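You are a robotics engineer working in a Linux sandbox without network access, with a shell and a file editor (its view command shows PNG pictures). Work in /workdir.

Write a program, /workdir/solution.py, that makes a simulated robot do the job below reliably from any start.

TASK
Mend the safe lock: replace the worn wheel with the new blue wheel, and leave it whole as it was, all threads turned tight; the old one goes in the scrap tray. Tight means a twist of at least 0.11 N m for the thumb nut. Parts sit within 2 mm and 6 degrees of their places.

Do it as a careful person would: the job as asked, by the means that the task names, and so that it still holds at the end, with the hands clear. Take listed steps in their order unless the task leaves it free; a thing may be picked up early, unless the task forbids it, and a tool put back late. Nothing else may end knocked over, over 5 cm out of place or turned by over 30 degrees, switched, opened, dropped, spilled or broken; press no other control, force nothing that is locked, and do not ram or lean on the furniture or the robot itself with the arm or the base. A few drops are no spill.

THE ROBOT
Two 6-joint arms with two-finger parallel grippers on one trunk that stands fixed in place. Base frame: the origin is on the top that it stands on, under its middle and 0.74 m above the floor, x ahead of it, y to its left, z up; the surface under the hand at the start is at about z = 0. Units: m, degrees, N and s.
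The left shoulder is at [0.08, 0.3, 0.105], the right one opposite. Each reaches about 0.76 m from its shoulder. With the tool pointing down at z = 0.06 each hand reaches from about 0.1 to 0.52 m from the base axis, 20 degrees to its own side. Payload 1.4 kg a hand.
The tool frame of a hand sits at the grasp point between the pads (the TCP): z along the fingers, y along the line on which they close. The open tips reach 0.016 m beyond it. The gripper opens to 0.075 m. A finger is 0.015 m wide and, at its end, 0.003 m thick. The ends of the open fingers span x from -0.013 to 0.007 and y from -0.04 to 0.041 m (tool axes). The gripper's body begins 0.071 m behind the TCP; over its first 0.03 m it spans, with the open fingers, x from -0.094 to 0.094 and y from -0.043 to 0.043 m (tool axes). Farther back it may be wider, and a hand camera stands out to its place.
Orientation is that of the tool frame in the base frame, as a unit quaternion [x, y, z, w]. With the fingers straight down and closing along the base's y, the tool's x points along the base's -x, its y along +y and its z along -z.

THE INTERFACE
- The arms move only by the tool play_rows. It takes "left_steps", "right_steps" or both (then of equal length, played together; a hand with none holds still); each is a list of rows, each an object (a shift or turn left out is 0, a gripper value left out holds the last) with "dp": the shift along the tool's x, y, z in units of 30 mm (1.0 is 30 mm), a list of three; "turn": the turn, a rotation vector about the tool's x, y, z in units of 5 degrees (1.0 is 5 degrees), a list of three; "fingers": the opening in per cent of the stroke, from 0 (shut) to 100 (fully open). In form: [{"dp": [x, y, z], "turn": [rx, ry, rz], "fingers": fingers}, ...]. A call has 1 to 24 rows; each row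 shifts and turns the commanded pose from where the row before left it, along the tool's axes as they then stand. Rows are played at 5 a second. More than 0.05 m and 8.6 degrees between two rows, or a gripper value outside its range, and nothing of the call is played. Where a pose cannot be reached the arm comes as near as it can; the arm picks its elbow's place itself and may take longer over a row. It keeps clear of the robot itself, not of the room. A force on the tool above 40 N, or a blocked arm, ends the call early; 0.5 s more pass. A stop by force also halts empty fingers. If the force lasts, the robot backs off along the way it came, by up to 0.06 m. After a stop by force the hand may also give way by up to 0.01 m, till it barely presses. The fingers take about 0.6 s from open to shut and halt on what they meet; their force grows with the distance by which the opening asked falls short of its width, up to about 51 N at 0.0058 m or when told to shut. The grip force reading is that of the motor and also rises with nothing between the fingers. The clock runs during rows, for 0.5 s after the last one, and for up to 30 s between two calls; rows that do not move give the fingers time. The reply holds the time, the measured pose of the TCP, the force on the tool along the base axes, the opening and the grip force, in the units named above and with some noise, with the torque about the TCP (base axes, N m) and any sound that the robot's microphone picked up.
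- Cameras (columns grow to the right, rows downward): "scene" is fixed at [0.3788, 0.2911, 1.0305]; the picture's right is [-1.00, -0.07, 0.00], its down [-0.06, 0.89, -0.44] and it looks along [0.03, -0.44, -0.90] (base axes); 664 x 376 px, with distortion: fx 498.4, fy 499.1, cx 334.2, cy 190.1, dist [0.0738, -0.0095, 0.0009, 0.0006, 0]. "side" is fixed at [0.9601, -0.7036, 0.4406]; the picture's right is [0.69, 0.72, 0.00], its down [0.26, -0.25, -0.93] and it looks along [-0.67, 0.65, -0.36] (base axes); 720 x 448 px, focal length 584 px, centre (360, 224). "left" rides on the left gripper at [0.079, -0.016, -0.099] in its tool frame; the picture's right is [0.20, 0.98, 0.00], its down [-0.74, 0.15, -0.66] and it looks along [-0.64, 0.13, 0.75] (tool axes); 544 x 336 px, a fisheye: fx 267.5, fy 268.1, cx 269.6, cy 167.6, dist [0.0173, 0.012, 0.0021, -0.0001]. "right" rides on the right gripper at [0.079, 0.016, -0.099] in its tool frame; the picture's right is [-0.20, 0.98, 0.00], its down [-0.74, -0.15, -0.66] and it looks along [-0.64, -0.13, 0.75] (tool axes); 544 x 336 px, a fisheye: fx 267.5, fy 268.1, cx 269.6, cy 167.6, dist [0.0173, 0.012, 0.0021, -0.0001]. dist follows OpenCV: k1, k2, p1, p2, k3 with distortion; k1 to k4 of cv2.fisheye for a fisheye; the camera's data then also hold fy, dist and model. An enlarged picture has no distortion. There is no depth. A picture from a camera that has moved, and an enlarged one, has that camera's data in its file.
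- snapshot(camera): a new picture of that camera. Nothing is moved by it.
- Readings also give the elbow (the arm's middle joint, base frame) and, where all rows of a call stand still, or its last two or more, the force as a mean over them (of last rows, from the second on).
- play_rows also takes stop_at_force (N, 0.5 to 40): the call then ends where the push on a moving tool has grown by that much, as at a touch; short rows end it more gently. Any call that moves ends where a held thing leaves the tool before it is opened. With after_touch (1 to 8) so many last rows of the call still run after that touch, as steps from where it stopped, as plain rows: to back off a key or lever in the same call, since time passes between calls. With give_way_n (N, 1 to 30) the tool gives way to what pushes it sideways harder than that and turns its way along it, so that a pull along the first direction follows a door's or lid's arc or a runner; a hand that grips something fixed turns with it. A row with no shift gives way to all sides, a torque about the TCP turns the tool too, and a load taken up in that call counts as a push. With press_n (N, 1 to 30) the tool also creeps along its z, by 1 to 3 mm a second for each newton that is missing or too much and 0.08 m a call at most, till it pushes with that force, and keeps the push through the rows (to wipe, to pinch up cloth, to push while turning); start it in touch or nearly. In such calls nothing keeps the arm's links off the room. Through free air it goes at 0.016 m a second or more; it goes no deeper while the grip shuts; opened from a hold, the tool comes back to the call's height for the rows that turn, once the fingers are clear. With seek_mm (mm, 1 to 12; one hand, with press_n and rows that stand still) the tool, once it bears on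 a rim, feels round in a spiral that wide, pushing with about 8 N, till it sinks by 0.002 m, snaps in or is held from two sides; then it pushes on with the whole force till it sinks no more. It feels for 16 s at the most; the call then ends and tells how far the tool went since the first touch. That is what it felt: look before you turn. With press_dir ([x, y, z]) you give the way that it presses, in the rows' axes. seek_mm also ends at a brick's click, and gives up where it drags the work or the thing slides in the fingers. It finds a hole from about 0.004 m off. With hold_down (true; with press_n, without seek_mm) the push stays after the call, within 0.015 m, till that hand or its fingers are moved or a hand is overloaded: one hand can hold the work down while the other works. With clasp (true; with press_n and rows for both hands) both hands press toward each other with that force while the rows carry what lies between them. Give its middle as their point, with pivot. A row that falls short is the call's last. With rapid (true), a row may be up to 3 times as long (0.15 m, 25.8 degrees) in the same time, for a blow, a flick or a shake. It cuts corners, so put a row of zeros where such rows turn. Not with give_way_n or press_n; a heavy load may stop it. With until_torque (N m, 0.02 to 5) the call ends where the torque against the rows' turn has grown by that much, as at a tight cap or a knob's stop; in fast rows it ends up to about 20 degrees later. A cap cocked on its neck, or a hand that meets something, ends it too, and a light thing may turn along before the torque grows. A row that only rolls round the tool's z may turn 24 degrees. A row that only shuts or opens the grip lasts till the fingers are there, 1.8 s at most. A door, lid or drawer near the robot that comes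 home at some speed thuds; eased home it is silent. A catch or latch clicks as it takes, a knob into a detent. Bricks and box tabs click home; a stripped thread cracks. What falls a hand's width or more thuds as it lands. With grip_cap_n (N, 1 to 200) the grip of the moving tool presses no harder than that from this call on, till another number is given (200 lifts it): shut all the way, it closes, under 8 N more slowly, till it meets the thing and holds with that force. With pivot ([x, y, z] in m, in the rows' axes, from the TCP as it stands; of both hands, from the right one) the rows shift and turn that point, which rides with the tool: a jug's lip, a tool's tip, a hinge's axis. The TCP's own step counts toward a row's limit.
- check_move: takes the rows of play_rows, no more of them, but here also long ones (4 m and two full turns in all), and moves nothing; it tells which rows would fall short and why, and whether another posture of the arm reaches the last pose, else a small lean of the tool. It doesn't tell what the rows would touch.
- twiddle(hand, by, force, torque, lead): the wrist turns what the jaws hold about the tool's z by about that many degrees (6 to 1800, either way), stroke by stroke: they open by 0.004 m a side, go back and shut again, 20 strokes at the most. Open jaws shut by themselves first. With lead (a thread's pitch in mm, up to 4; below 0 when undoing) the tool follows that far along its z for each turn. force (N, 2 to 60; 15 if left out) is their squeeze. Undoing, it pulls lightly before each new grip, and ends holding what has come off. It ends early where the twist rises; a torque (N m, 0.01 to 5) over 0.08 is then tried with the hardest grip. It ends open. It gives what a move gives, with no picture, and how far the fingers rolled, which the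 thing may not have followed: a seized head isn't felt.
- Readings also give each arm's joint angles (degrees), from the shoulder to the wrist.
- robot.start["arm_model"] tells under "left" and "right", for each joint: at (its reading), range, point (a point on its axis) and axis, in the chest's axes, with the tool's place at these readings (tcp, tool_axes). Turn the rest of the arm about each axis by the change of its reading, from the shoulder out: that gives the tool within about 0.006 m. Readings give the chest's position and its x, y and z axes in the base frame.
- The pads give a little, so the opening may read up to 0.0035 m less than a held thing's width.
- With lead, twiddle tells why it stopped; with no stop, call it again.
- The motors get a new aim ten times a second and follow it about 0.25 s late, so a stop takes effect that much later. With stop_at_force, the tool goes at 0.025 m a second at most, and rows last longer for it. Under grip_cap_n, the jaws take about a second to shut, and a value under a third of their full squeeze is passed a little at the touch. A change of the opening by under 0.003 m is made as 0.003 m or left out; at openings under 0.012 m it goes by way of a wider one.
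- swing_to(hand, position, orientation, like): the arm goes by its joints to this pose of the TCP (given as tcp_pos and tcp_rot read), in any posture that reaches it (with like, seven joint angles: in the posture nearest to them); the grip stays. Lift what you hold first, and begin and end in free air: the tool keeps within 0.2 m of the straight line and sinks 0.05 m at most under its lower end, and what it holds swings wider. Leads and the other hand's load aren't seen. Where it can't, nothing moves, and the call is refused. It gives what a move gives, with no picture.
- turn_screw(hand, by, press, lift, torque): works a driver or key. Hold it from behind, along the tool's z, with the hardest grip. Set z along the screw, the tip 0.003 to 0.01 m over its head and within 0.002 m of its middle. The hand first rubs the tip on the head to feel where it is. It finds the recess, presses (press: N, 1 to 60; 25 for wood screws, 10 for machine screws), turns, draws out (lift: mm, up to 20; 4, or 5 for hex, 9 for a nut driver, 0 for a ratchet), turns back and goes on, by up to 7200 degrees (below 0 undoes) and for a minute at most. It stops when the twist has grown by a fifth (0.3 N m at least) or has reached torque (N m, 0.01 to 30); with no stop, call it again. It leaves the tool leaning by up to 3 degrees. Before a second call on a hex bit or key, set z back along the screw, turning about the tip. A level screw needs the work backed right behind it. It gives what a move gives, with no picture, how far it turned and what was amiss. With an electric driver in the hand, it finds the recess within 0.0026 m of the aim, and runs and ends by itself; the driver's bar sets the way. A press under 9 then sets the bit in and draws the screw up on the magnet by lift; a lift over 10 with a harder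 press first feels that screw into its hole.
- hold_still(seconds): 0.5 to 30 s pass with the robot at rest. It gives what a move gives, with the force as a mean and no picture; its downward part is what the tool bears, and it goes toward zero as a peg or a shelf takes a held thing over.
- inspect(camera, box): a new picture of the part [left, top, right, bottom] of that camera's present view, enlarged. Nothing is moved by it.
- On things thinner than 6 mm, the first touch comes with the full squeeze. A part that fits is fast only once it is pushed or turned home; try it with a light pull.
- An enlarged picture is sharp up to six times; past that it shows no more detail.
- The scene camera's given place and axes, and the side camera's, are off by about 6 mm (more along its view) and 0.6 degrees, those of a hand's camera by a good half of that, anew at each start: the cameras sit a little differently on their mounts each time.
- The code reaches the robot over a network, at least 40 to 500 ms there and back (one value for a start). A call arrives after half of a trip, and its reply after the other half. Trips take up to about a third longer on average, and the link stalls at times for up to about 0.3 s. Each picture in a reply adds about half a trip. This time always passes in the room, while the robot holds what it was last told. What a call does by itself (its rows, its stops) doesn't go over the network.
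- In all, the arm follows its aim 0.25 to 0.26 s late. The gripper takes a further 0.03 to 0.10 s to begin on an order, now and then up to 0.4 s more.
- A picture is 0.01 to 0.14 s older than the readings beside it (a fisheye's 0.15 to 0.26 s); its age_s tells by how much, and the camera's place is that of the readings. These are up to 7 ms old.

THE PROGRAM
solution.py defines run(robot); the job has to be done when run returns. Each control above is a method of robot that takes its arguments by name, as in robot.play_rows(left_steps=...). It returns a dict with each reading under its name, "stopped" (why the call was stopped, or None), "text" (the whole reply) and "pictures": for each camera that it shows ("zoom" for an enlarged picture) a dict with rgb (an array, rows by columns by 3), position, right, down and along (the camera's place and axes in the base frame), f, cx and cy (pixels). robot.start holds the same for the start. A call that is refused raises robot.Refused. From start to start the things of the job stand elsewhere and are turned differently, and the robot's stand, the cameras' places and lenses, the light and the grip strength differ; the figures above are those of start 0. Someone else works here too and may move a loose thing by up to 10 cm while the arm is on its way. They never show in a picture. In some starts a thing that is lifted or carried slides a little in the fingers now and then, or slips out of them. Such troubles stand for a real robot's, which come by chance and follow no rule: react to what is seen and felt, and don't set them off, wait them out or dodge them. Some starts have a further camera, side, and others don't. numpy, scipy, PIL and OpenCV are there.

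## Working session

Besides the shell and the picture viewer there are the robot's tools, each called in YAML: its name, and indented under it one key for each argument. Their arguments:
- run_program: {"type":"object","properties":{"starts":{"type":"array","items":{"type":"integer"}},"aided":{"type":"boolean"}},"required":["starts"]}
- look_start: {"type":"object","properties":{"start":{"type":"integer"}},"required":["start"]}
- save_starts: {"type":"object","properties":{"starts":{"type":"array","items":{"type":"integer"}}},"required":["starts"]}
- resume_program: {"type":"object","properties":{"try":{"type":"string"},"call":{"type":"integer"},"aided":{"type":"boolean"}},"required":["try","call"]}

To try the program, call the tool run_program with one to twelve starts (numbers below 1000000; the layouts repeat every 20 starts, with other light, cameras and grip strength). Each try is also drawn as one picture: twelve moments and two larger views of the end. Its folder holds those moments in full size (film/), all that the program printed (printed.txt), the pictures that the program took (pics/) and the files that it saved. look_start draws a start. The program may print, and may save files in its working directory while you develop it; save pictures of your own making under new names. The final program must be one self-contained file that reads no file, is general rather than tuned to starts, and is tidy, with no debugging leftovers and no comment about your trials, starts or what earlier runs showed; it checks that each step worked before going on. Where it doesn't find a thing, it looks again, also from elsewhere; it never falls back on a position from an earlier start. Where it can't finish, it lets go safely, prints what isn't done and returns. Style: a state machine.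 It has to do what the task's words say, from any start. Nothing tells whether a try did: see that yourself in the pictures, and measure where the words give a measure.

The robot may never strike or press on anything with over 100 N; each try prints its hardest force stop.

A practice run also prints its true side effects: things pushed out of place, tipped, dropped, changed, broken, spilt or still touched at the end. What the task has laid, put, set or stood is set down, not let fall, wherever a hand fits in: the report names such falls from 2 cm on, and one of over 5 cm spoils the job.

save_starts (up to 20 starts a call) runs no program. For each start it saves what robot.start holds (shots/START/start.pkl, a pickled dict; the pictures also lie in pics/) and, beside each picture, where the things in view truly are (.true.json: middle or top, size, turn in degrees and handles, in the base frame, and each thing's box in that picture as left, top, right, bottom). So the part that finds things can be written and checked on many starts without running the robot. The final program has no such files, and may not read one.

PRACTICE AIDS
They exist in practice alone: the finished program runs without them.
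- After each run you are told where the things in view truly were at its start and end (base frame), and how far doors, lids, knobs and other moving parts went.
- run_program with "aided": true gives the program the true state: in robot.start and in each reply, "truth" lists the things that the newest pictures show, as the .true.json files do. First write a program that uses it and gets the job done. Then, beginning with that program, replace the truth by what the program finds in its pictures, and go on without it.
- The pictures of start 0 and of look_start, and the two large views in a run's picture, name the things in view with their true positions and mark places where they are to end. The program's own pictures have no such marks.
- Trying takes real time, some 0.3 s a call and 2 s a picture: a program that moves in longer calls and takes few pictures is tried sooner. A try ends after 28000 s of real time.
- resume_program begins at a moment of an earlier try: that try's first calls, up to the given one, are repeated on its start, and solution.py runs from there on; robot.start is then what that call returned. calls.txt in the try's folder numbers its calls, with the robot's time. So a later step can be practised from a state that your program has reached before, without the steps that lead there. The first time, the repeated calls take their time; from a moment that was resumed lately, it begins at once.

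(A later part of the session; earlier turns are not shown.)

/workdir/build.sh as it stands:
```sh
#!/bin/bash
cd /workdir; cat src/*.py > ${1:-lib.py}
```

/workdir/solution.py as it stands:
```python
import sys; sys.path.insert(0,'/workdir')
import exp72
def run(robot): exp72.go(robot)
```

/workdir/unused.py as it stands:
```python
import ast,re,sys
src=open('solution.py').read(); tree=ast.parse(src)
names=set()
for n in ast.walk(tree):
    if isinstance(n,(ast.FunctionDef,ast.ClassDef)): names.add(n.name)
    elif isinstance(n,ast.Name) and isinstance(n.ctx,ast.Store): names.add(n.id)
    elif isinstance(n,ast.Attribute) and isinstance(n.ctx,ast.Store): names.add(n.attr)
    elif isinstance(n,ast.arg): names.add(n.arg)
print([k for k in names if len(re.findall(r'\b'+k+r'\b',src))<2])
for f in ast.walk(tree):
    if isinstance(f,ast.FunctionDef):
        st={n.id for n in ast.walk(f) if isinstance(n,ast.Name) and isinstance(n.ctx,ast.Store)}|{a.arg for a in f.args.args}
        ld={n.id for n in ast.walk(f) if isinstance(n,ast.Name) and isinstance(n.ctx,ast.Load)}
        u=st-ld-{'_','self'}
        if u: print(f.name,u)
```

```bash
cd /workdir && ./build.sh solution.py && awk 'length>120' solution.py; python3 unused.py; cp solution.py old/solution_e29.py; wc solution.py; cat src/a_geometry.py src/d_arm.py
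```

```text
[]
edges {'eye'}
edges {'eye'}
 1912 11438 93536 solution.py
"""Mends the safe lock: the worn wheel goes in the scrap tray and the blue wheel takes its place.

One arm unscrews the two thumb nuts, lays them, the hood and the upper parts of the wheel pack on the bench,
swaps the wheel, puts everything back in reverse order and tightens the nuts. Things are found by fitting their
outlines to the cameras' pictures; the lock, which is screwed down, also serves to correct the arm's readings.
Job, near the end of the file, is the state machine.
"""
import functools
import itertools
from collections import Counter, namedtuple

import cv2
import numpy as np
from scipy.spatial import ConvexHull
from scipy.spatial.transform import Rotation

MM = 0.001
DEG = np.pi / 180
UP = np.array([0.0, 0.0, 1.0])
FINGERS_DOWN = np.diag([-1.0, 1.0, -1.0])
TIP = 16.2 * MM
LEVEL = 4 * DEG


class Trouble(Exception):
    """A step did not work out; the text says what is amiss, the weight how much patience it uses up."""

    def __init__(self, text, weight=1):
        super().__init__(text)
        self.weight = weight


# ---------------------------------------------------------------- geometry

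def turn(vector):
    return Rotation.from_rotvec(vector).as_matrix()


def turn_vector(matrix):
    return Rotation.from_matrix(matrix[:3, :3]).as_rotvec()


def frame(position=(0, 0, 0), axes=None):
    pose = np.eye(4)
    pose[:3, 3] = position
    if axes is not None:
        pose[:3, :3] = axes
    return pose


def upright(position, yaw=0.0):
    return frame(position, turn(UP * yaw))


def shifted(pose, shift):
    return frame(shift) @ pose


def inverse(pose):
    return frame(-pose[:3, :3].T @ pose[:3, 3], pose[:3, :3].T)


def carry(pose, points):
    return np.asarray(points) @ pose[:3, :3].T + pose[:3, 3]


def difference(goal, pose):
    """Shift and turn, in the outer axes, that take pose to goal."""
    return np.r_[goal[:3, 3] - pose[:3, 3], turn_vector(goal[:3, :3] @ pose[:3, :3].T)]


def nudged(pose, step):
    return frame(pose[:3, 3] + step[:3], turn(step[3:]) @ pose[:3, :3])


def yaw_of(pose):
    return np.arctan2(pose[1, 0], pose[0, 0])


def tilt_of(pose):
    return np.arccos(min(1.0, abs(pose[2, 2])))


def wrapped(angle, period=2 * np.pi):
    return (angle + period / 2) % period - period / 2


def length(vector):
    return np.linalg.norm(vector, axis=-1)


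def unit(vector):
    return vector / (length(vector)[..., None] + 1e-12)


def heading(tool):
    """The way that the hand camera looks, seen from above."""
    return np.arctan2(-tool[0, 1], tool[1, 1])


def tool_at(tips, yaw, lean=0.0):
    """The tool's pose with the fingertips' middle at this point, leaning about the line on which they close."""
    axes = turn(UP * yaw) @ turn((0, -lean, 0)) @ FINGERS_DOWN
    return frame(tips - axes[:, 2] * TIP, axes)


# ---------------------------------------------------------------- the arm

FULL_OPENING = 75 * MM
TURNING_JOINTS = [0, 1, 3, 4, 5, 6]
ELBOW, LEAST_BEND = 2, 28 * DEG
RUN_UP = np.array([0.45, -0.8, -1.0, 1.2, 1.0, 1.0]) * DEG
# Corners of the hand in mm: its body up to the wrist's motor, whichever way that is rolled; the camera on its stalk.
BODY_CORNERS = np.r_[list(itertools.product((-100, -42, 15), (-46, 46), (-71,))),
                     turn(UP * np.arange(16)[:, None] * 22.5 * DEG) @ (100, 0, 0) + (-44, 0, -150)]
CAMERA_CORNERS = np.r_[list(itertools.product((68, 108), (-34, 34), (-89, -128))), [(0, 0, -120)]]
HAND_BODY = Shape(Wedge(BODY_CORNERS), Wedge(CAMERA_CORNERS))


@functools.lru_cache
def finger_bodies(opening, sweep=0.0):
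    """The room that the fingers take up, also while they open further by sweep."""
    sections = (16.2, -5.5, 2.6), (-11, -40, 7.5), (-52, -95, 25)
    return Shape(*(Wedge([(x, side * (opening / 2 / MM + y), z) for z, back, thick in pair
                          for x in (7, back) for y in (0, thick + sweep / 2 / MM)])
                   for side in (-1, 1) for pair in (sections[:2], sections[1:])))


def hand_bodies(opening, sweep=0.0):
    return finger_bodies(opening, sweep).joined((HAND_BODY, np.eye(4)))


def finger_outlines(opening):
    lines = (((4.5, 0, 16.24), (-3.5, 0, 16.24), (0, 1, 0), 12), ((-6.7, 0, 14.3), (-21.9, 0.11, -2.84), (0, 1, 0), 24),
             ((6.37, 3.26, 13), (6.37, 6.66, -7), (0, -1, 0), 30), ((6.4, 1.2, 16), (6.4, 2, 16), (0, 0, -1), 4))
    out = np.array([0, opening / 2 / MM, 0])
    return Shape(*(Line((out + start) * mirror, (out + end) * mirror, np.multiply(inward, mirror), count, opposite(LIT))
                   for mirror in ((1, 1, 1), (1, -1, 1)) for start, end, inward, count in lines))


def row_between(start, goal):
    step = inverse(start) @ goal
    return {"dp": (step[:3, 3] / 0.03).tolist(), "turn": (turn_vector(step) / (5 * DEG)).tolist()}


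def box_round(points, camera, lens):
    """The part of a camera's present view that holds these points."""
    local = carry(inverse(camera), points)
    radius = length(local[:, :2])[:, None] + 1e-9
    if lens.get("model") == "fisheye":
        angle = np.arctan2(radius, local[:, 2:])
        spread = angle * (1 + lens["dist"][0] * angle ** 2 + lens["dist"][1] * angle ** 4)
    else:
        spread = radius / np.maximum(local[:, 2:], 0.01)
        spread *= 1 + lens.get("dist", [0])[0] * np.minimum(spread, 1) ** 2
    pixels = local[:, :2] / radius * spread * lens["f"] + (lens["cx"], lens["cy"])
    size = np.array(lens["rgb"].shape[1::-1])
    low, high = np.clip(pixels.min(0), 0, size), np.clip(pixels.max(0), 0, size)
    half = np.maximum(high - low, size / 4) / 2
    middle = np.clip((low + high) / 2, half, size - half)
    return [int(edge) for edge in np.r_[middle - half, middle + half]]


class SceneCamera:
    def __init__(self, robot):
        self.robot, self.lens = robot, robot.start["pictures"]["scene"]

    def look(self, points):
        """An enlarged picture of these points, and the camera's pose."""
        box = box_round(points, camera_pose(self.lens), self.lens)
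        picture = self.robot.inspect(camera="scene", box=box)["pictures"]["zoom"]
        return picture, camera_pose(picture)


class Arm:
    """One arm with its hand camera. Poses are true ones: what the pictures have taught is applied to the readings."""

    def __init__(self, robot, side):
        self.robot, self.side, self.reply = robot, side, robot.start
        model, chest = robot.start["arm_model"][side], np.array(robot.start["chest position"])
        self.rest = np.array(model["at"])[TURNING_JOINTS] * DEG
        self.limits = np.array(model["range"])[TURNING_JOINTS] * DEG + np.array([1, -1]) * DEG
        self.limits[ELBOW, 0] = LEAST_BEND
        self.pivots = np.array(model["point"])[TURNING_JOINTS] + chest
        self.axes = unit(np.array(model["axis"])[TURNING_JOINTS])
        self.tool = frame(model["tcp"] + chest, Rotation.from_matrix(np.array(model["tool_axes"]).T).as_matrix())
        self.lens = robot.start["pictures"][side]
        self.read_mount = self.mount = inverse(self.reading()) @ camera_pose(self.lens)
        self.offsets, self.residue = np.zeros(9), np.zeros(6)
        self.doubt = np.diag(np.r_[np.array([0.8, 0.8, 0.8, 2.5, 2.5, 2]) * DEG, np.array([15, 15, 4]) * MM] ** 2)
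        self.drag = np.array([0.25, 0.45, 0.4, 0.55, 0.6, 0.45]) * DEG
        self.droop = self.usual_droop = np.zeros(6)
        self.lose_aim()

    # -- readings and kinematics

    def reading(self):
        place, rotation = (self.reply[self.side + name] for name in ("_tcp_pos", "_tcp_rot"))
        return frame(place, Rotation.from_quat(rotation).as_matrix())

    def angles(self):
        return np.array(self.reply[self.side + "_joint angles"])[TURNING_JOINTS] * DEG

    def opening(self):
        return self.reply[self.side + "_gripper_width"]

    def twist(self):
        return self.reply[self.side + "_moment"][2]

    def chain(self, angles):
        """The tool's pose as it would be read at these joint angles, and how each joint moves it."""
        pose, pivots, axes = np.eye(4), [], []
        for pivot, axis, swing in zip(self.pivots, self.axes, turn(self.axes * (angles - self.rest)[:, None])):
            pivots.append(carry(pose, pivot))
            axes.append(pose[:3, :3] @ axis)
            pose = pose @ frame(pivot - swing @ pivot, swing)
        pose = pose @ self.tool
        return pose, np.c_[np.cross(axes, pose[:3, 3] - np.array(pivots)), axes].T

    def error_basis(self, angles):
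        return np.c_[self.chain(angles)[1], np.eye(6)[:, :3]]

    def corrected(self, reading, angles):
        return nudged(reading, self.error_basis(angles) @ self.offsets + self.residue)

    def pose(self):
        return self.corrected(self.reading(), self.angles())

    def learn(self, believed, true):
        """Take in that the tool, believed to be at one pose, was seen to be at another."""
        basis = self.error_basis(self.angles())
        surprise = difference(true, believed) + self.residue
        noise = np.diag(np.repeat([1.0 * MM, 0.25 * DEG], 3) ** 2)
        gain = self.doubt @ basis.T @ np.linalg.inv(basis @ self.doubt @ basis.T + noise)
        self.offsets = self.offsets + gain @ surprise
        self.doubt = self.doubt - gain @ basis @ self.doubt
        self.residue = surprise - basis @ gain @ surprise
        self.goal = self.corrected(self.chain(self.posture)[0], self.posture)

    def reach(self, points):
        return length(points[..., :2] - self.pivots[0, :2])

    def bearing(self, point):
        away = point[:2] - self.pivots[0, :2]
        return np.arctan2(away[1], away[0])

    def roll(self, pose):
        return wrapped(heading(pose) - self.bearing(pose[:3, 3]))

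    def solve(self, goal, seed=None):
        """Joint angles that bring the tool to the goal; out of reach, the tool leans before it falls short."""
        if seed is None:
            seed = np.array([self.bearing(goal[:3, 3]), 25 * DEG, 80 * DEG, 75 * DEG, 90 * DEG, self.roll(goal)])
            seed[[0, 5]] *= np.sign(self.axes[[0, 5], 2])
        angles, weights = np.clip(seed, *self.limits.T), np.repeat([1, 0.02], 3)
        for _ in range(60):
            pose, slopes = self.chain(angles)
            miss = difference(goal, nudged(pose, np.c_[slopes, np.eye(6)[:, :3]] @ self.offsets + self.residue))
            free = np.ones(6, bool)
            for _ in range(2):
                weighted = slopes * weights[:, None] * free
                step = np.linalg.solve(weighted.T @ weighted + 1e-6 * np.eye(6), weighted.T @ (miss * weights))
                free &= abs(np.clip(angles + step, *self.limits.T) - angles) > 1e-9
            angles = np.clip(angles + step * min(1, 0.25 / (abs(step).max() + 1e-9)), *self.limits.T)
            if abs(step).max() < 1e-4:
                break
        return angles, miss

    def margin(self, goal):
        """The least room, as an angle, that any joint has left at the goal; below 0 if it is out of reach."""
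        angles, miss = self.solve(goal)
        short = length(miss[:3]) / 0.05 + length(miss[3:])
        return -short if short > 0.1 * DEG else abs(angles[:, None] - self.limits).min()

    def fouls_robot(self, goal):
        """Whether the robot's body or its other arm is in the way of the goal, or nearly so."""
        across = -goal[1, 3] * np.sign(self.pivots[0, 1])
        if length(goal[:2, 3]) > 0.16 and across < 0.08 and tilt_of(goal) < 2 * LEVEL:
            return False
        nearer = shifted(goal, -unit(goal[:3, 3] * (1, 1, 0)) * 6 * MM)
        aims = [self.aim] + [self.chain(self.solve(pose)[0])[0] for pose in (shifted(goal, UP * 0.06), nearer)]
        answer = self.robot.check_move(**{self.side + "_steps": list(map(row_between, aims, aims[1:]))})
        return "would meet" in answer["text"]

    # -- motion

    def play(self, aims, opening=None, **options):
        """Command the tool through these poses, one a row."""
        for first in range(0, len(aims), 24):
            rows = []
            for aim in aims[first:first + 24]:
                rows.append(row_between(self.aim, aim))
                if opening is not None:
                    rows[-1]["fingers"] = float(np.clip(opening / FULL_OPENING * 100, 0, 100))
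                self.aim = aim
            self.reply = self.robot.play_rows(**{self.side + "_steps": rows}, **options)
            self.check_aim()

    def check_aim(self):
        """A call that was stopped, or that ran out of reach, has left the command elsewhere than meant."""
        stopped, miss = self.reply["stopped"], length(difference(self.aim, self.reading())[:3])
        if stopped or miss > 30 * MM or any("out of reach" in name for name in self.reply):
            self.lose_aim()
            if stopped or miss > 10 * MM:
                raise Trouble(f"the arm ended {miss / MM:.0f} mm from its aim: {stopped or 'it could not follow'}")

    def lose_aim(self):
        """After a call that left the command somewhere unknown, go on from where the tool is."""
        self.aim, self.goal, self.aim_known = self.reading(), self.pose(), False
        self.posture, self.running = self.angles(), np.zeros(6)

    def regain_aim(self):
        """In free air, set the command outright to where the tool is; reckoned row by row, it drifts."""
        place, rotation, angles = (self.reply[self.side + name] for name in ("_tcp_pos", "_tcp_rot", "_joint angles"))
        try:
            reply = self.robot.swing_to(hand=self.side, position=place, orientation=rotation, like=angles)
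        except self.robot.Refused:
            return
        self.lose_aim()
        self.reply, self.aim_known, self.droop = reply, True, self.usual_droop

    def route(self, start, goal, stride, swing):
        """Poses along an arc round the shoulder; the tool turns the way round that the wrist can go."""
        sweep = wrapped(self.bearing(goal[:3, 3]) - self.bearing(start[:3, 3]))
        spin = self.roll(goal) - self.roll(start) + sweep
        lean = turn_vector(turn(-UP * spin) @ goal[:3, :3] @ start[:3, :3].T)
        first, last = start[:3, 3] - self.pivots[0], turn(-UP * sweep) @ (goal[:3, 3] - self.pivots[0])
        count = int(max(length(goal[:3, 3] - start[:3, 3]) / stride, np.hypot(spin, length(lean)) / swing)) + 1
        return [frame(self.pivots[0] + turn(UP * sweep * share) @ (first + (last - first) * share),
                      turn(UP * spin * share) @ turn(lean * share) @ start[:3, :3])
                for share in np.arange(1, count + 1) / count]

    def follow(self, postures, **options):
        """Run through joint postures, leading each joint by what its friction holds it back."""
        aims = [self.aim]
        for angles in postures:
            self.running = np.clip(self.running + (angles - self.posture) / (0.15 * DEG), -1, 1)
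            self.posture = angles
            led = self.chain(np.clip(angles + self.running * self.drag + self.droop, *self.limits.T))[0]
            last, step = aims[-1], difference(led, aims[-1])
            size = max(length(step[:3]) / (48 * MM), length(step[3:]) / (8.5 * DEG))
            count = int(size / (3 if options.get("rapid") else 1)) + 1
            aims += [nudged(last, step * (k + 1) / count) for k in range(count)]
        self.play(aims[1:], **options)

    def move(self, *goals, stride=25 * MM, swing=6.5 * DEG, **options):
        """Go through the goals, by this much of a shift and a turn in a row."""
        postures = [self.posture]
        for goal in goals:
            for pose in self.route(self.goal, goal, stride, swing):
                postures.append(self.solve(pose, postures[-1])[0])
            self.goal = goal
        self.follow(postures[1:], **options)

    def shift(self, vector, stride=4 * MM, **options):
        self.move(shifted(self.goal, vector), stride=stride, **options)

    def relax(self):
        """Take the push off whatever the tool touches."""
        self.goal = self.pose()
        self.posture, self.running = self.solve(self.goal, self.posture)[0], np.zeros(6)
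        self.follow([self.posture])

    def open_to(self, opening):
        self.play([self.aim], opening)

    def shut(self):
        """Give the fingers time to close on whatever is between them, in the grip that was last set."""
        self.play([self.aim] * 3, 0)

    def squeeze(self, force):
        self.play([self.aim], 0, grip_cap_n=force)

    def joint_miss(self):
        """How far each joint is short of the posture that it was sent to."""
        wanted, slopes = self.chain(self.posture)
        return np.linalg.lstsq(slopes, difference(wanted, self.reading()), rcond=1e-2)[0]

    def ease_to(self, goal, run_up=RUN_UP):
        """Come down on the goal with every joint running one way, so that its friction acts alike each time."""
        if not self.aim_known:
            self.regain_aim()
        angles, self.goal = self.solve(goal, self.posture)[0], goal
        self.follow([angles + run_up * share for share in (1, 1, 0.66, 0.33, 0, 0)])

    def find_friction(self):
        """Approach the present pose from two sides to learn how far the joints trail and droop."""
        goal, misses = self.goal, []
        for way in (-1, 1) * 2:
            self.ease_to(goal, 1.6 * way * RUN_UP)
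            misses.append(self.joint_miss())
        trail = (misses[0] + misses[2] - misses[1] - misses[3]) / 4 * np.sign(RUN_UP)
        self.drag = np.clip(self.drag + trail, 0.1 * DEG, 1.5 * DEG)
        self.droop = self.usual_droop = np.clip(self.droop + np.mean(misses, 0), -2 * DEG, 2 * DEG)

    def settle(self, goal, across=0.8 * MM, along=1.0 * MM, tries=6):
        """Ease to the goal, in free air, till the readings show the tool there; tells whether it came near."""
        for attempt in range(tries):
            self.ease_to(goal)
            lag = self.joint_miss()
            if abs(lag).max() > 2.5 * DEG or abs(self.droop + 0.4 * lag - self.usual_droop).max() > 1.5 * DEG:
                self.lose_aim()
            else:
                self.droop = self.droop + 0.4 * lag
            miss = difference(self.pose(), goal) / (1 + 0.15 * attempt)
            if length(miss[:2]) < across and abs(miss[2]) < along:
                break
        return length(miss[:3]) < 3 * MM

    # -- sight

    def look(self, points):
        """An enlarged picture of these points from the hand camera, and that camera's pose."""
        box = box_round(points, self.pose() @ self.mount, self.lens)
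        picture = self.robot.inspect(camera=self.side, box=box)["pictures"]["zoom"]
        return picture, self.corrected(camera_pose(picture) @ inverse(self.read_mount), self.angles()) @ self.mount

    def find_mount(self):
        """How the camera sits on the hand, going by the open fingertips, and what share of their outline was seen."""
        self.reply = self.robot.hold_still(seconds=0.5)
        corners = [(x, y * 52 * MM, z) for x, z in ((10 * MM, 25 * MM), (-15 * MM, -5 * MM)) for y in (-1, 1)]
        box = box_round(np.array(corners), self.mount, self.lens)
        picture = self.robot.inspect(camera=self.side, box=box)["pictures"]["zoom"]
        self.read_mount = inverse(self.reading()) @ camera_pose(picture)
        view, tips = View(picture, self.read_mount), finger_outlines(self.opening())
        guess = scan(tips, np.eye(4), view, 14 * MM, 0.8 * MM)[0]
        match = fit(tips, guess, view, (4, 4, 4, 0.15, 0.15, 0.15), 2.5 * MM)
        return inverse(match.pose) @ self.read_mount, match.share
```

run_program:
  starts: [500,501,502,503,506,508,511,515,516,518]

```text
start 500: the program ran to its end; ended at 1563 s after 1051 calls; force stops 0; side effects: none; picture: runs/074_start500/film.png
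truly, at the start (base frame, m): blue wheel middle [0.15, -0.1, 0.016], turned 0.0 degrees; lock hood middle [0.37, -0.05, 0.03], turned 0.0 degrees; thumb nut middle [0.328, -0.05, 0.058], turned 0.0 degrees; thumb nut middle [0.412, -0.05, 0.058], turned 0.0 degrees; scrap top [0.67, -0.08, 0.004], turned 0.0 degrees; leaflet middle [0.374, 0.134, 0.133], turned -8.0 degrees; scrap tray middle [0.67, -0.08, 0.015], turned 0.0 degrees
truly, at the end (base frame, m): blue wheel middle [0.37, -0.05, 0.025], turned 2.0 degrees; lock hood middle [0.371, -0.05, 0.03], turned 0.0 degrees; thumb nut middle [0.328, -0.05, 0.058], turned 26.0 degrees; thumb nut middle [0.412, -0.05, 0.058], turned 48.0 degrees; worn wheel middle [0.66, -0.087, 0.008], turned 21.0 degrees; scrap top [0.67, -0.08, 0.004], turned 0.0 degrees; leaflet middle [0.374, 0.134, 0.133], turned -8.0 degrees
outer thumb nut: laid aside
bolt-side thumb nut: laid aside
hood: laid aside
drive cam: laid aside
red wheel: laid aside
spacer: laid aside
worn wheel: put in the scrap tray
blue wheel: fitted
spacer: fitted
red wheel: fitted
drive cam: fitted
hood: fitted
Trouble: the arm ended 14 mm from its aim: stopped in row 11 (right hand): the held thing left the tool; the commanded pose is now the measured one.
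Trouble: the arm ended 15 mm from its aim: stopped in row 13 (right hand): the held thing left the tool; the commanded pose is now the measured one.
Trouble: the arm ended 17 mm from its aim: stopped in row 13 (right hand): the held thing left the tool; the commanded pose is now the measured one.
outer thumb nut: turned with 0.15 N m in the mean, 0.26 at the most
outer thumb nut: fitted
bolt-side thumb nut: turned with 0.20 N m in the mean, 0.34 at the most
bolt-side thumb nut: fitted
outer thumb nut: turned with 0.15 N m in the mean, 0.25 at the most
outer thumb nut: tightened again with both nuts on
bolt-side thumb nut: turned with 0.18 N m in the mean, 0.31 at the most
bolt-side thumb nut: tightened again with both nuts on
The lock is mended.

start 501: the program ran to its end; ended at 1556 s after 933 calls; force stops 0; side effects: none; picture: runs/074_start501/film.png
truly, at the start (base frame, m): blue wheel middle [0.25, 0.3, 0.016], turned -90.0 degrees; lock hood middle [0.3, 0.08, 0.03], turned -90.0 degrees; thumb nut middle [0.3, 0.122, 0.058], turned -90.0 degrees; thumb nut middle [0.3, 0.038, 0.058], turned -90.0 degrees; scrap top [0.27, -0.22, 0.004], turned -90.0 degrees; scrap tray middle [0.27, -0.22, 0.015], turned -90.0 degrees; leaflet middle [0.554, -0.043, 0.133], turned -80.0 degrees; relocker box middle [0.66, -0.42, 0.035], turned -90.0 degrees; dial ring box middle [0.66, 0.56, 0.055], turned -89.0 degrees
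truly, at the end (base frame, m): blue wheel middle [0.3, 0.08, 0.025], turned -89.0 degrees; lock hood middle [0.3, 0.081, 0.03], turned -90.0 degrees; thumb nut middle [0.3, 0.122, 0.058], turned -47.0 degrees; thumb nut middle [0.3, 0.038, 0.058], turned -47.0 degrees; worn wheel middle [0.26, -0.203, 0.008], turned -67.0 degrees; scrap top [0.27, -0.22, 0.004], turned -90.0 degrees; scrap tray middle [0.27, -0.22, 0.015], turned -90.0 degrees; leaflet middle [0.554, -0.043, 0.133], turned -80.0 degrees; relocker box middle [0.66, -0.42, 0.035], turned -90.0 degrees
outer thumb nut: laid aside
bolt-side thumb nut: laid aside
hood: laid aside
drive cam: laid aside
red wheel: laid aside
spacer: laid aside
worn wheel: put in the scrap tray
blue wheel: fitted
spacer: fitted
red wheel: fitted
drive cam: fitted
hood: fitted
outer thumb nut: turned with 0.21 N m in the mean, 0.41 at the most
outer thumb nut: fitted
bolt-side thumb nut: turned with 0.20 N m in the mean, 0.33 at the most
bolt-side thumb nut: fitted
outer thumb nut: turned with 0.20 N m in the mean, 0.36 at the most
outer thumb nut: tightened again with both nuts on
bolt-side thumb nut: turned with 0.20 N m in the mean, 0.38 at the most
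bolt-side thumb nut: tightened again with both nuts on
The lock is mended.

start 502: the program ran to its end; ended at 550 s after 396 calls; force stops 0; side effects: none; picture: runs/074_start502/film.png
truly, at the start (base frame, m): blue wheel middle [0.25, 0.301, 0.016], turned -95.0 degrees; lock hood middle [0.3, 0.08, 0.03], turned -90.0 degrees; thumb nut middle [0.3, 0.122, 0.058], turned -90.0 degrees; thumb nut middle [0.3, 0.038, 0.058], turned -90.0 degrees; scrap top [0.27, -0.22, 0.004], turned -90.0 degrees; scrap tray middle [0.27, -0.22, 0.015], turned -90.0 degrees; leaflet middle [0.515, 0.112, 0.133], turned -70.0 degrees; relocker box middle [0.66, -0.42, 0.035], turned -90.0 degrees; dial ring box middle [0.66, 0.56, 0.055], turned -89.0 degrees
truly, at the end (base frame, m): blue wheel middle [0.25, 0.301, 0.016], turned -95.0 degrees; lock hood middle [0.3, 0.08, 0.03], turned -90.0 degrees; thumb nut middle [0.3, 0.122, 0.058], turned -90.0 degrees; thumb nut middle [0.3, 0.038, 0.058], turned -90.0 degrees; scrap top [0.27, -0.22, 0.004], turned -90.0 degrees; scrap tray middle [0.27, -0.22, 0.015], turned -90.0 degrees; relocker box middle [0.66, -0.42, 0.035], turned -90.0 degrees; leaflet middle [0.515, 0.112, 0.133], turned -70.0 degrees
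Trouble: the hand camera does not make out the fingertips.
Trouble: the hand camera does not make out the fingertips.
Trouble: the hand camera does not make out the fingertips.
Trouble: the hand camera does not make out the fingertips.
Trouble: the hand camera does not make out the fingertips.
Trouble: the hand camera does not make out the fingertips.
Trouble: the hand camera does not make out the fingertips.
Trouble: the hand camera does not make out the fingertips.
Trouble: the hand camera does not make out the fingertips.
Trouble: the hand camera does not make out the fingertips.
Trouble: the hand camera does not make out the fingertips.
Trouble: the hand camera does not make out the fingertips.
Trouble: the hand camera does not make out the fingertips.
Trouble: the hand camera does not make out the fingertips.
Trouble: the hand camera does not make out the fingertips.
Trouble: the hand camera does not make out the fingertips.
Trouble: the hand camera does not make out the fingertips.
Trouble: the hand camera does not make out the fingertips.
Trouble: the hand camera does not make out the fingertips.
Trouble: the hand camera does not make out the fingertips.
Trouble: the hand camera does not make out the fingertips.
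Not done: the outer thumb nut is not laid aside.
Not done: the bolt-side thumb nut is not laid aside.
Not done: the hood is not laid aside.
Not done: the drive cam is not laid aside.
Not done: the red wheel is not laid aside.
Not done: the spacer is not laid aside.
Not done: the worn wheel is not put in the scrap tray.
Not done: the blue wheel is not fitted.
Not done: the spacer is not fitted.
Not done: the red wheel is not fitted.
Not done: the drive cam is not fitted.
Not done: the hood is not fitted.
Not done: the outer thumb nut is not fitted.
Not done: the bolt-side thumb nut is not fitted.
Not done: the outer thumb nut is not tightened again with both nuts on.
Not done: the bolt-side thumb nut is not tightened again with both nuts on.

start 503: the program ran to its end; ended at 1882 s after 972 calls; force stops 0; side effects: none; picture: runs/074_start503/film.png
truly, at the start (base frame, m): blue wheel middle [0.25, 0.3, 0.016], turned -90.0 degrees; lock hood middle [0.3, 0.08, 0.03], turned -90.0 degrees; thumb nut middle [0.3, 0.122, 0.058], turned -90.0 degrees; thumb nut middle [0.3, 0.038, 0.058], turned -90.0 degrees; scrap top [0.27, -0.22, 0.004], turned -90.0 degrees; scrap tray middle [0.27, -0.22, 0.015], turned -90.0 degrees; leaflet middle [0.581, 0.097, 0.133], turned -89.0 degrees; relocker box middle [0.66, -0.42, 0.035], turned -90.0 degrees; dial ring box middle [0.66, 0.56, 0.055], turned -89.0 degrees
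truly, at the end (base frame, m): blue wheel middle [0.3, 0.08, 0.025], turned -90.0 degrees; lock hood middle [0.3, 0.081, 0.03], turned -90.0 degrees; thumb nut middle [0.3, 0.122, 0.058], turned -39.0 degrees; thumb nut middle [0.3, 0.038, 0.058], turned -34.0 degrees; worn wheel middle [0.264, -0.206, 0.008], turned -69.0 degrees; scrap top [0.27, -0.22, 0.004], turned -90.0 degrees; scrap tray middle [0.27, -0.22, 0.015], turned -90.0 degrees; relocker box middle [0.66, -0.42, 0.035], turned -90.0 degrees; leaflet middle [0.581, 0.097, 0.133], turned -89.0 degrees
outer thumb nut: laid aside
bolt-side thumb nut: laid aside
hood: laid aside
Trouble: the fingers missed the drive cam.
drive cam: laid aside
red wheel: laid aside
spacer: laid aside
worn wheel: put in the scrap tray
blue wheel: fitted
spacer: fitted
red wheel: fitted
drive cam: fitted
hood: fitted
outer thumb nut: turned with 0.15 N m in the mean, 0.22 at the most
outer thumb nut: fitted
bolt-side thumb nut: turned with 0.16 N m in the mean, 0.26 at the most
bolt-side thumb nut: fitted
outer thumb nut: turned with 0.14 N m in the mean, 0.26 at the most
outer thumb nut: tightened again with both nuts on
bolt-side thumb nut: turned with 0.17 N m in the mean, 0.34 at the most
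bolt-side thumb nut: tightened again with both nuts on
The lock is mended.

start 506: the program ran to its end; ended at 1192 s after 689 calls; force stops 0; side effects: none; picture: runs/074_start506/film.png
truly, at the start (base frame, m): blue wheel middle [0.1, -0.05, 0.016], turned 0.0 degrees; lock hood middle [0.32, 0.0, 0.03], turned 0.0 degrees; thumb nut middle [0.278, 0.0, 0.058], turned 0.0 degrees; thumb nut middle [0.362, 0.0, 0.058], turned 0.0 degrees; scrap top [0.62, -0.03, 0.004], turned 0.0 degrees; leaflet middle [0.434, 0.201, 0.133], turned 14.0 degrees; scrap tray middle [0.62, -0.03, 0.015], turned 0.0 degrees
truly, at the end (base frame, m): blue wheel middle [0.1, -0.05, 0.016], turned 0.0 degrees; lock hood middle [0.32, 0.0, 0.03], turned 0.0 degrees; thumb nut middle [0.533, -0.074, 0.007], turned 152.0 degrees; thumb nut middle [0.362, 0.0, 0.058], turned 0.0 degrees; scrap top [0.622, -0.03, 0.004], turned 1.0 degrees; leaflet middle [0.434, 0.201, 0.133], turned 14.0 degrees
Trouble: the arm ended 71 mm from its aim: stopped in row 1 (right hand): the held thing left the tool; the commanded pose is now the measured one.
Trouble: the thumb nut on its rim lay elsewhere than expected.
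Trouble: the thumb nut on its rim lay elsewhere than expected.
Trouble: the thumb nut on its rim lay elsewhere than expected.
Trouble: the thumb nut on its rim lay elsewhere than expected.
Trouble: the thumb nut on its rim lay elsewhere than expected.
Trouble: the thumb nut on its rim lay elsewhere than expected.
Trouble: the thumb nut on its rim lay elsewhere than expected.
Trouble: the thumb nut on its rim lay elsewhere than expected.
Trouble: the thumb nut on its rim lay elsewhere than expected.
Trouble: the thumb nut on its rim lay elsewhere than expected.
Trouble: the thumb nut on its rim lay elsewhere than expected.
Trouble: the thumb nut on its rim lay elsewhere than expected.
Trouble: the thumb nut on its rim lay elsewhere than expected.
Trouble: the outer thumb nut lay elsewhere than expected.
Trouble: the thumb nut on its rim lay elsewhere than expected.
Trouble: the thumb nut on its rim lay elsewhere than expected.
Trouble: the outer thumb nut lay elsewhere than expected.
Trouble: the thumb nut on its rim lay elsewhere than expected.
Trouble: the thumb nut on its rim lay elsewhere than expected.
Trouble: the thumb nut on its rim lay elsewhere than expected.
Trouble: the thumb nut on its rim lay elsewhere than expected.
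Trouble: the thumb nut on its rim lay elsewhere than expected.
Trouble: the thumb nut on its rim lay elsewhere than expected.
Not done: the thumb nut on its rim is not turned upright.
Not done: the outer thumb nut is not laid aside.
Not done: the bolt-side thumb nut is not laid aside.
Not done: the hood is not laid aside.
Not done: the drive cam is not laid aside.
Not done: the red wheel is not laid aside.
Not done: the spacer is not laid aside.
Not done: the worn wheel is not put in the scrap tray.
Not done: the blue wheel is not fitted.
Not done: the spacer is not fitted.
Not done: the red wheel is not fitted.
Not done: the drive cam is not fitted.
Not done: the hood is not fitted.
Not done: the outer thumb nut is not fitted.
Not done: the bolt-side thumb nut is not fitted.
Not done: the outer thumb nut is not tightened again with both nuts on.
Not done: the bolt-side thumb nut is not tightened again with both nuts on.

start 508: the program ran to its end; ended at 1526 s after 1002 calls; force stops 0; side effects: none; picture: runs/074_start508/film.png
truly, at the start (base frame, m): blue wheel middle [0.25, 0.3, 0.016], turned -90.0 degrees; lock hood middle [0.3, 0.08, 0.03], turned -90.0 degrees; thumb nut middle [0.3, 0.122, 0.058], turned -90.0 degrees; thumb nut middle [0.3, 0.038, 0.058], turned -90.0 degrees; scrap top [0.27, -0.22, 0.004], turned -90.0 degrees; leaflet middle [0.532, 0.163, 0.133], turned -99.0 degrees; scrap tray middle [0.27, -0.22, 0.015], turned -90.0 degrees; relocker box middle [0.66, -0.42, 0.035], turned -90.0 degrees; dial ring box middle [0.66, 0.56, 0.055], turned -89.0 degrees
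truly, at the end (base frame, m): blue wheel middle [0.3, 0.08, 0.025], turned -89.0 degrees; lock hood middle [0.3, 0.081, 0.03], turned -90.0 degrees; thumb nut middle [0.3, 0.122, 0.058], turned -44.0 degrees; thumb nut middle [0.3, 0.038, 0.058], turned -40.0 degrees; worn wheel middle [0.261, -0.202, 0.008], turned -67.0 degrees; scrap top [0.27, -0.22, 0.004], turned -90.0 degrees; scrap tray middle [0.27, -0.22, 0.015], turned -90.0 degrees; leaflet middle [0.532, 0.163, 0.133], turned -99.0 degrees; relocker box middle [0.66, -0.42, 0.035], turned -90.0 degrees
outer thumb nut: laid aside
bolt-side thumb nut: laid aside
hood: laid aside
drive cam: laid aside
red wheel: laid aside
spacer: laid aside
worn wheel: put in the scrap tray
blue wheel: fitted
spacer: fitted
red wheel: fitted
drive cam: fitted
hood: fitted
outer thumb nut: turned with 0.17 N m in the mean, 0.32 at the most
outer thumb nut: fitted
bolt-side thumb nut: turned with 0.19 N m in the mean, 0.29 at the most
bolt-side thumb nut: fitted
outer thumb nut: turned with 0.20 N m in the mean, 0.34 at the most
outer thumb nut: tightened again with both nuts on
bolt-side thumb nut: turned with 0.16 N m in the mean, 0.33 at the most
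bolt-side thumb nut: tightened again with both nuts on
The lock is mended.

start 511: the program ran to its end; ended at 1555 s after 1025 calls; force stops 0; side effects: none; picture: runs/074_start511/film.png
truly, at the start (base frame, m): blue wheel middle [0.25, 0.3, 0.016], turned -90.0 degrees; lock hood middle [0.3, 0.08, 0.03], turned -90.0 degrees; thumb nut middle [0.3, 0.122, 0.058], turned -90.0 degrees; thumb nut middle [0.3, 0.038, 0.058], turned -90.0 degrees; scrap top [0.27, -0.22, 0.004], turned -90.0 degrees; scrap tray middle [0.27, -0.22, 0.015], turned -90.0 degrees; leaflet middle [0.537, 0.128, 0.133], turned -72.0 degrees; relocker box middle [0.66, -0.42, 0.035], turned -90.0 degrees; dial ring box middle [0.66, 0.56, 0.055], turned -89.0 degrees
truly, at the end (base frame, m): blue wheel middle [0.3, 0.08, 0.025], turned -90.0 degrees; lock hood middle [0.3, 0.079, 0.03], turned -90.0 degrees; thumb nut middle [0.3, 0.122, 0.058], turned -5.0 degrees; thumb nut middle [0.3, 0.038, 0.058], turned 3.0 degrees; worn wheel middle [0.265, -0.202, 0.008], turned -68.0 degrees; scrap top [0.27, -0.22, 0.004], turned -90.0 degrees; scrap tray middle [0.27, -0.22, 0.015], turned -90.0 degrees; relocker box middle [0.66, -0.42, 0.035], turned -90.0 degrees; leaflet middle [0.537, 0.128, 0.133], turned -72.0 degrees
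outer thumb nut: laid aside
bolt-side thumb nut: laid aside
hood: laid aside
drive cam: laid aside
red wheel: laid aside
spacer: laid aside
Trouble: the arm ended 6 mm from its aim: stopped in row 1 (left hand): the held thing left the tool; the commanded pose is now the measured one.
Trouble: the worn wheel lay elsewhere than expected.
worn wheel: put in the scrap tray
blue wheel: fitted
spacer: fitted
Trouble: the arm ended 3 mm from its aim: stopped in row 10 (left hand): the held thing left the tool; the commanded pose is now the measured one.
Trouble: the red wheel lay elsewhere than expected.
red wheel: fitted
drive cam: fitted
hood: fitted
outer thumb nut: turned with 0.19 N m in the mean, 0.30 at the most
outer thumb nut: fitted
bolt-side thumb nut: turned with 0.19 N m in the mean, 0.31 at the most
bolt-side thumb nut: fitted
outer thumb nut: turned with 0.18 N m in the mean, 0.25 at the most
outer thumb nut: tightened again with both nuts on
bolt-side thumb nut: turned with 0.23 N m in the mean, 0.31 at the most
bolt-side thumb nut: tightened again with both nuts on
The lock is mended.

start 515: the program ran to its end; ended at 1722 s after 1064 calls; force stops 0; side effects: none; picture: runs/074_start515/film.png
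truly, at the start (base frame, m): blue wheel middle [0.53, 0.389, 0.016], turned -135.0 degrees; lock hood middle [0.41, 0.198, 0.03], turned -135.0 degrees; thumb nut middle [0.44, 0.228, 0.058], turned -135.0 degrees; thumb nut middle [0.38, 0.168, 0.058], turned -135.0 degrees; scrap top [0.177, 0.007, 0.004], turned -135.0 degrees; relocker box middle [0.311, -0.41, 0.035], turned -135.0 degrees; leaflet middle [0.626, 0.041, 0.133], turned -155.0 degrees; scrap tray middle [0.177, 0.007, 0.015], turned -135.0 degrees
truly, at the end (base frame, m): blue wheel middle [0.41, 0.198, 0.025], turned -135.0 degrees; lock hood middle [0.411, 0.198, 0.03], turned -135.0 degrees; thumb nut middle [0.44, 0.228, 0.058], turned -86.0 degrees; thumb nut middle [0.38, 0.168, 0.058], turned -82.0 degrees; worn wheel middle [0.167, 0.028, 0.008], turned 112.0 degrees; scrap top [0.177, 0.007, 0.004], turned -135.0 degrees; relocker box middle [0.311, -0.41, 0.035], turned -135.0 degrees; scrap tray middle [0.177, 0.007, 0.015], turned -135.0 degrees; leaflet middle [0.626, 0.041, 0.133], turned -155.0 degrees
outer thumb nut: laid aside
bolt-side thumb nut: laid aside
hood: laid aside
drive cam: laid aside
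red wheel: laid aside
spacer: laid aside
worn wheel: put in the scrap tray
blue wheel: fitted
spacer: fitted
Trouble: the arm ended 39 mm from its aim: stopped in row 7 (left hand): the held thing left the tool; the commanded pose is now the measured one.
Trouble: the red wheel lay elsewhere than expected.
red wheel: fitted
Trouble: the arm ended 5 mm from its aim: stopped in row 10 (left hand): the held thing left the tool; the commanded pose is now the measured one.
Trouble: the drive cam lay elsewhere than expected.
drive cam: fitted
hood: fitted
Trouble: the arm ended 19 mm from its aim: stopped in row 13 (left hand): the held thing left the tool; the commanded pose is now the measured one.
outer thumb nut: turned with 0.17 N m in the mean, 0.27 at the most
outer thumb nut: fitted
bolt-side thumb nut: turned with 0.15 N m in the mean, 0.26 at the most
bolt-side thumb nut: fitted
outer thumb nut: turned with 0.16 N m in the mean, 0.28 at the most
outer thumb nut: tightened again with both nuts on
bolt-side thumb nut: turned with 0.14 N m in the mean, 0.35 at the most
bolt-side thumb nut: tightened again with both nuts on
The lock is mended.

start 516: the program ran to its end; ended at 1369 s after 944 calls; force stops 0; side effects: none; picture: runs/074_start516/film.png
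truly, at the start (base frame, m): blue wheel middle [0.53, 0.389, 0.016], turned -135.0 degrees; lock hood middle [0.41, 0.198, 0.03], turned -135.0 degrees; thumb nut middle [0.44, 0.228, 0.058], turned -135.0 degrees; thumb nut middle [0.38, 0.168, 0.058], turned -135.0 degrees; scrap top [0.177, 0.007, 0.004], turned -135.0 degrees; relocker box middle [0.311, -0.41, 0.035], turned -135.0 degrees; leaflet middle [0.593, 0.109, 0.133], turned -143.0 degrees; scrap tray middle [0.177, 0.007, 0.015], turned -135.0 degrees
truly, at the end (base frame, m): blue wheel middle [0.41, 0.198, 0.025], turned -135.0 degrees; lock hood middle [0.41, 0.198, 0.03], turned -135.0 degrees; thumb nut middle [0.44, 0.228, 0.058], turned -89.0 degrees; thumb nut middle [0.38, 0.168, 0.058], turned -87.0 degrees; worn wheel middle [0.166, 0.027, 0.008], turned 112.0 degrees; scrap top [0.177, 0.007, 0.004], turned -135.0 degrees; relocker box middle [0.311, -0.41, 0.035], turned -135.0 degrees; scrap tray middle [0.177, 0.007, 0.015], turned -135.0 degrees; leaflet middle [0.593, 0.109, 0.133], turned -143.0 degrees
outer thumb nut: laid aside
bolt-side thumb nut: laid aside
hood: laid aside
drive cam: laid aside
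red wheel: laid aside
spacer: laid aside
worn wheel: put in the scrap tray
blue wheel: fitted
spacer: fitted
red wheel: fitted
drive cam: fitted
hood: fitted
outer thumb nut: turned with 0.17 N m in the mean, 0.25 at the most
outer thumb nut: fitted
Trouble: the arm ended 19 mm from its aim: stopped in row 13 (left hand): the held thing left the tool; the commanded pose is now the measured one.
bolt-side thumb nut: turned with 0.17 N m in the mean, 0.29 at the most
bolt-side thumb nut: fitted
outer thumb nut: turned with 0.20 N m in the mean, 0.38 at the most
outer thumb nut: tightened again with both nuts on
bolt-side thumb nut: turned with 0.16 N m in the mean, 0.27 at the most
bolt-side thumb nut: tightened again with both nuts on
The lock is mended.

start 518: the program ran to its end; ended at 1440 s after 976 calls; force stops 0; side effects: none; picture: runs/074_start518/film.png
truly, at the start (base frame, m): blue wheel middle [0.25, 0.3, 0.016], turned -90.0 degrees; lock hood middle [0.3, 0.08, 0.03], turned -90.0 degrees; thumb nut middle [0.3, 0.122, 0.058], turned -90.0 degrees; thumb nut middle [0.3, 0.038, 0.058], turned -90.0 degrees; scrap top [0.27, -0.22, 0.004], turned -90.0 degrees; scrap tray middle [0.27, -0.22, 0.015], turned -90.0 degrees; leaflet middle [0.557, 0.072, 0.133], turned -85.0 degrees; relocker box middle [0.66, -0.42, 0.035], turned -90.0 degrees; dial ring box middle [0.66, 0.56, 0.055], turned -89.0 degrees
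truly, at the end (base frame, m): blue wheel middle [0.3, 0.08, 0.025], turned -89.0 degrees; lock hood middle [0.3, 0.081, 0.03], turned -90.0 degrees; thumb nut middle [0.3, 0.122, 0.058], turned -6.0 degrees; thumb nut middle [0.3, 0.038, 0.058], turned -3.0 degrees; worn wheel middle [0.262, -0.202, 0.008], turned -67.0 degrees; scrap top [0.27, -0.22, 0.004], turned -90.0 degrees; scrap tray middle [0.27, -0.22, 0.015], turned -90.0 degrees; relocker box middle [0.66, -0.42, 0.035], turned -90.0 degrees; leaflet middle [0.557, 0.072, 0.133], turned -85.0 degrees
outer thumb nut: laid aside
bolt-side thumb nut: laid aside
hood: laid aside
drive cam: laid aside
red wheel: laid aside
spacer: laid aside
worn wheel: put in the scrap tray
blue wheel: fitted
spacer: fitted
red wheel: fitted
drive cam: fitted
hood: fitted
outer thumb nut: turned with 0.22 N m in the mean, 0.34 at the most
outer thumb nut: fitted
bolt-side thumb nut: turned with 0.22 N m in the mean, 0.32 at the most
bolt-side thumb nut: fitted
outer thumb nut: turned with 0.18 N m in the mean, 0.34 at the most
outer thumb nut: tightened again with both nuts on
bolt-side thumb nut: turned with 0.21 N m in the mean, 0.34 at the most
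bolt-side thumb nut: tightened again with both nuts on
The lock is mended.
```

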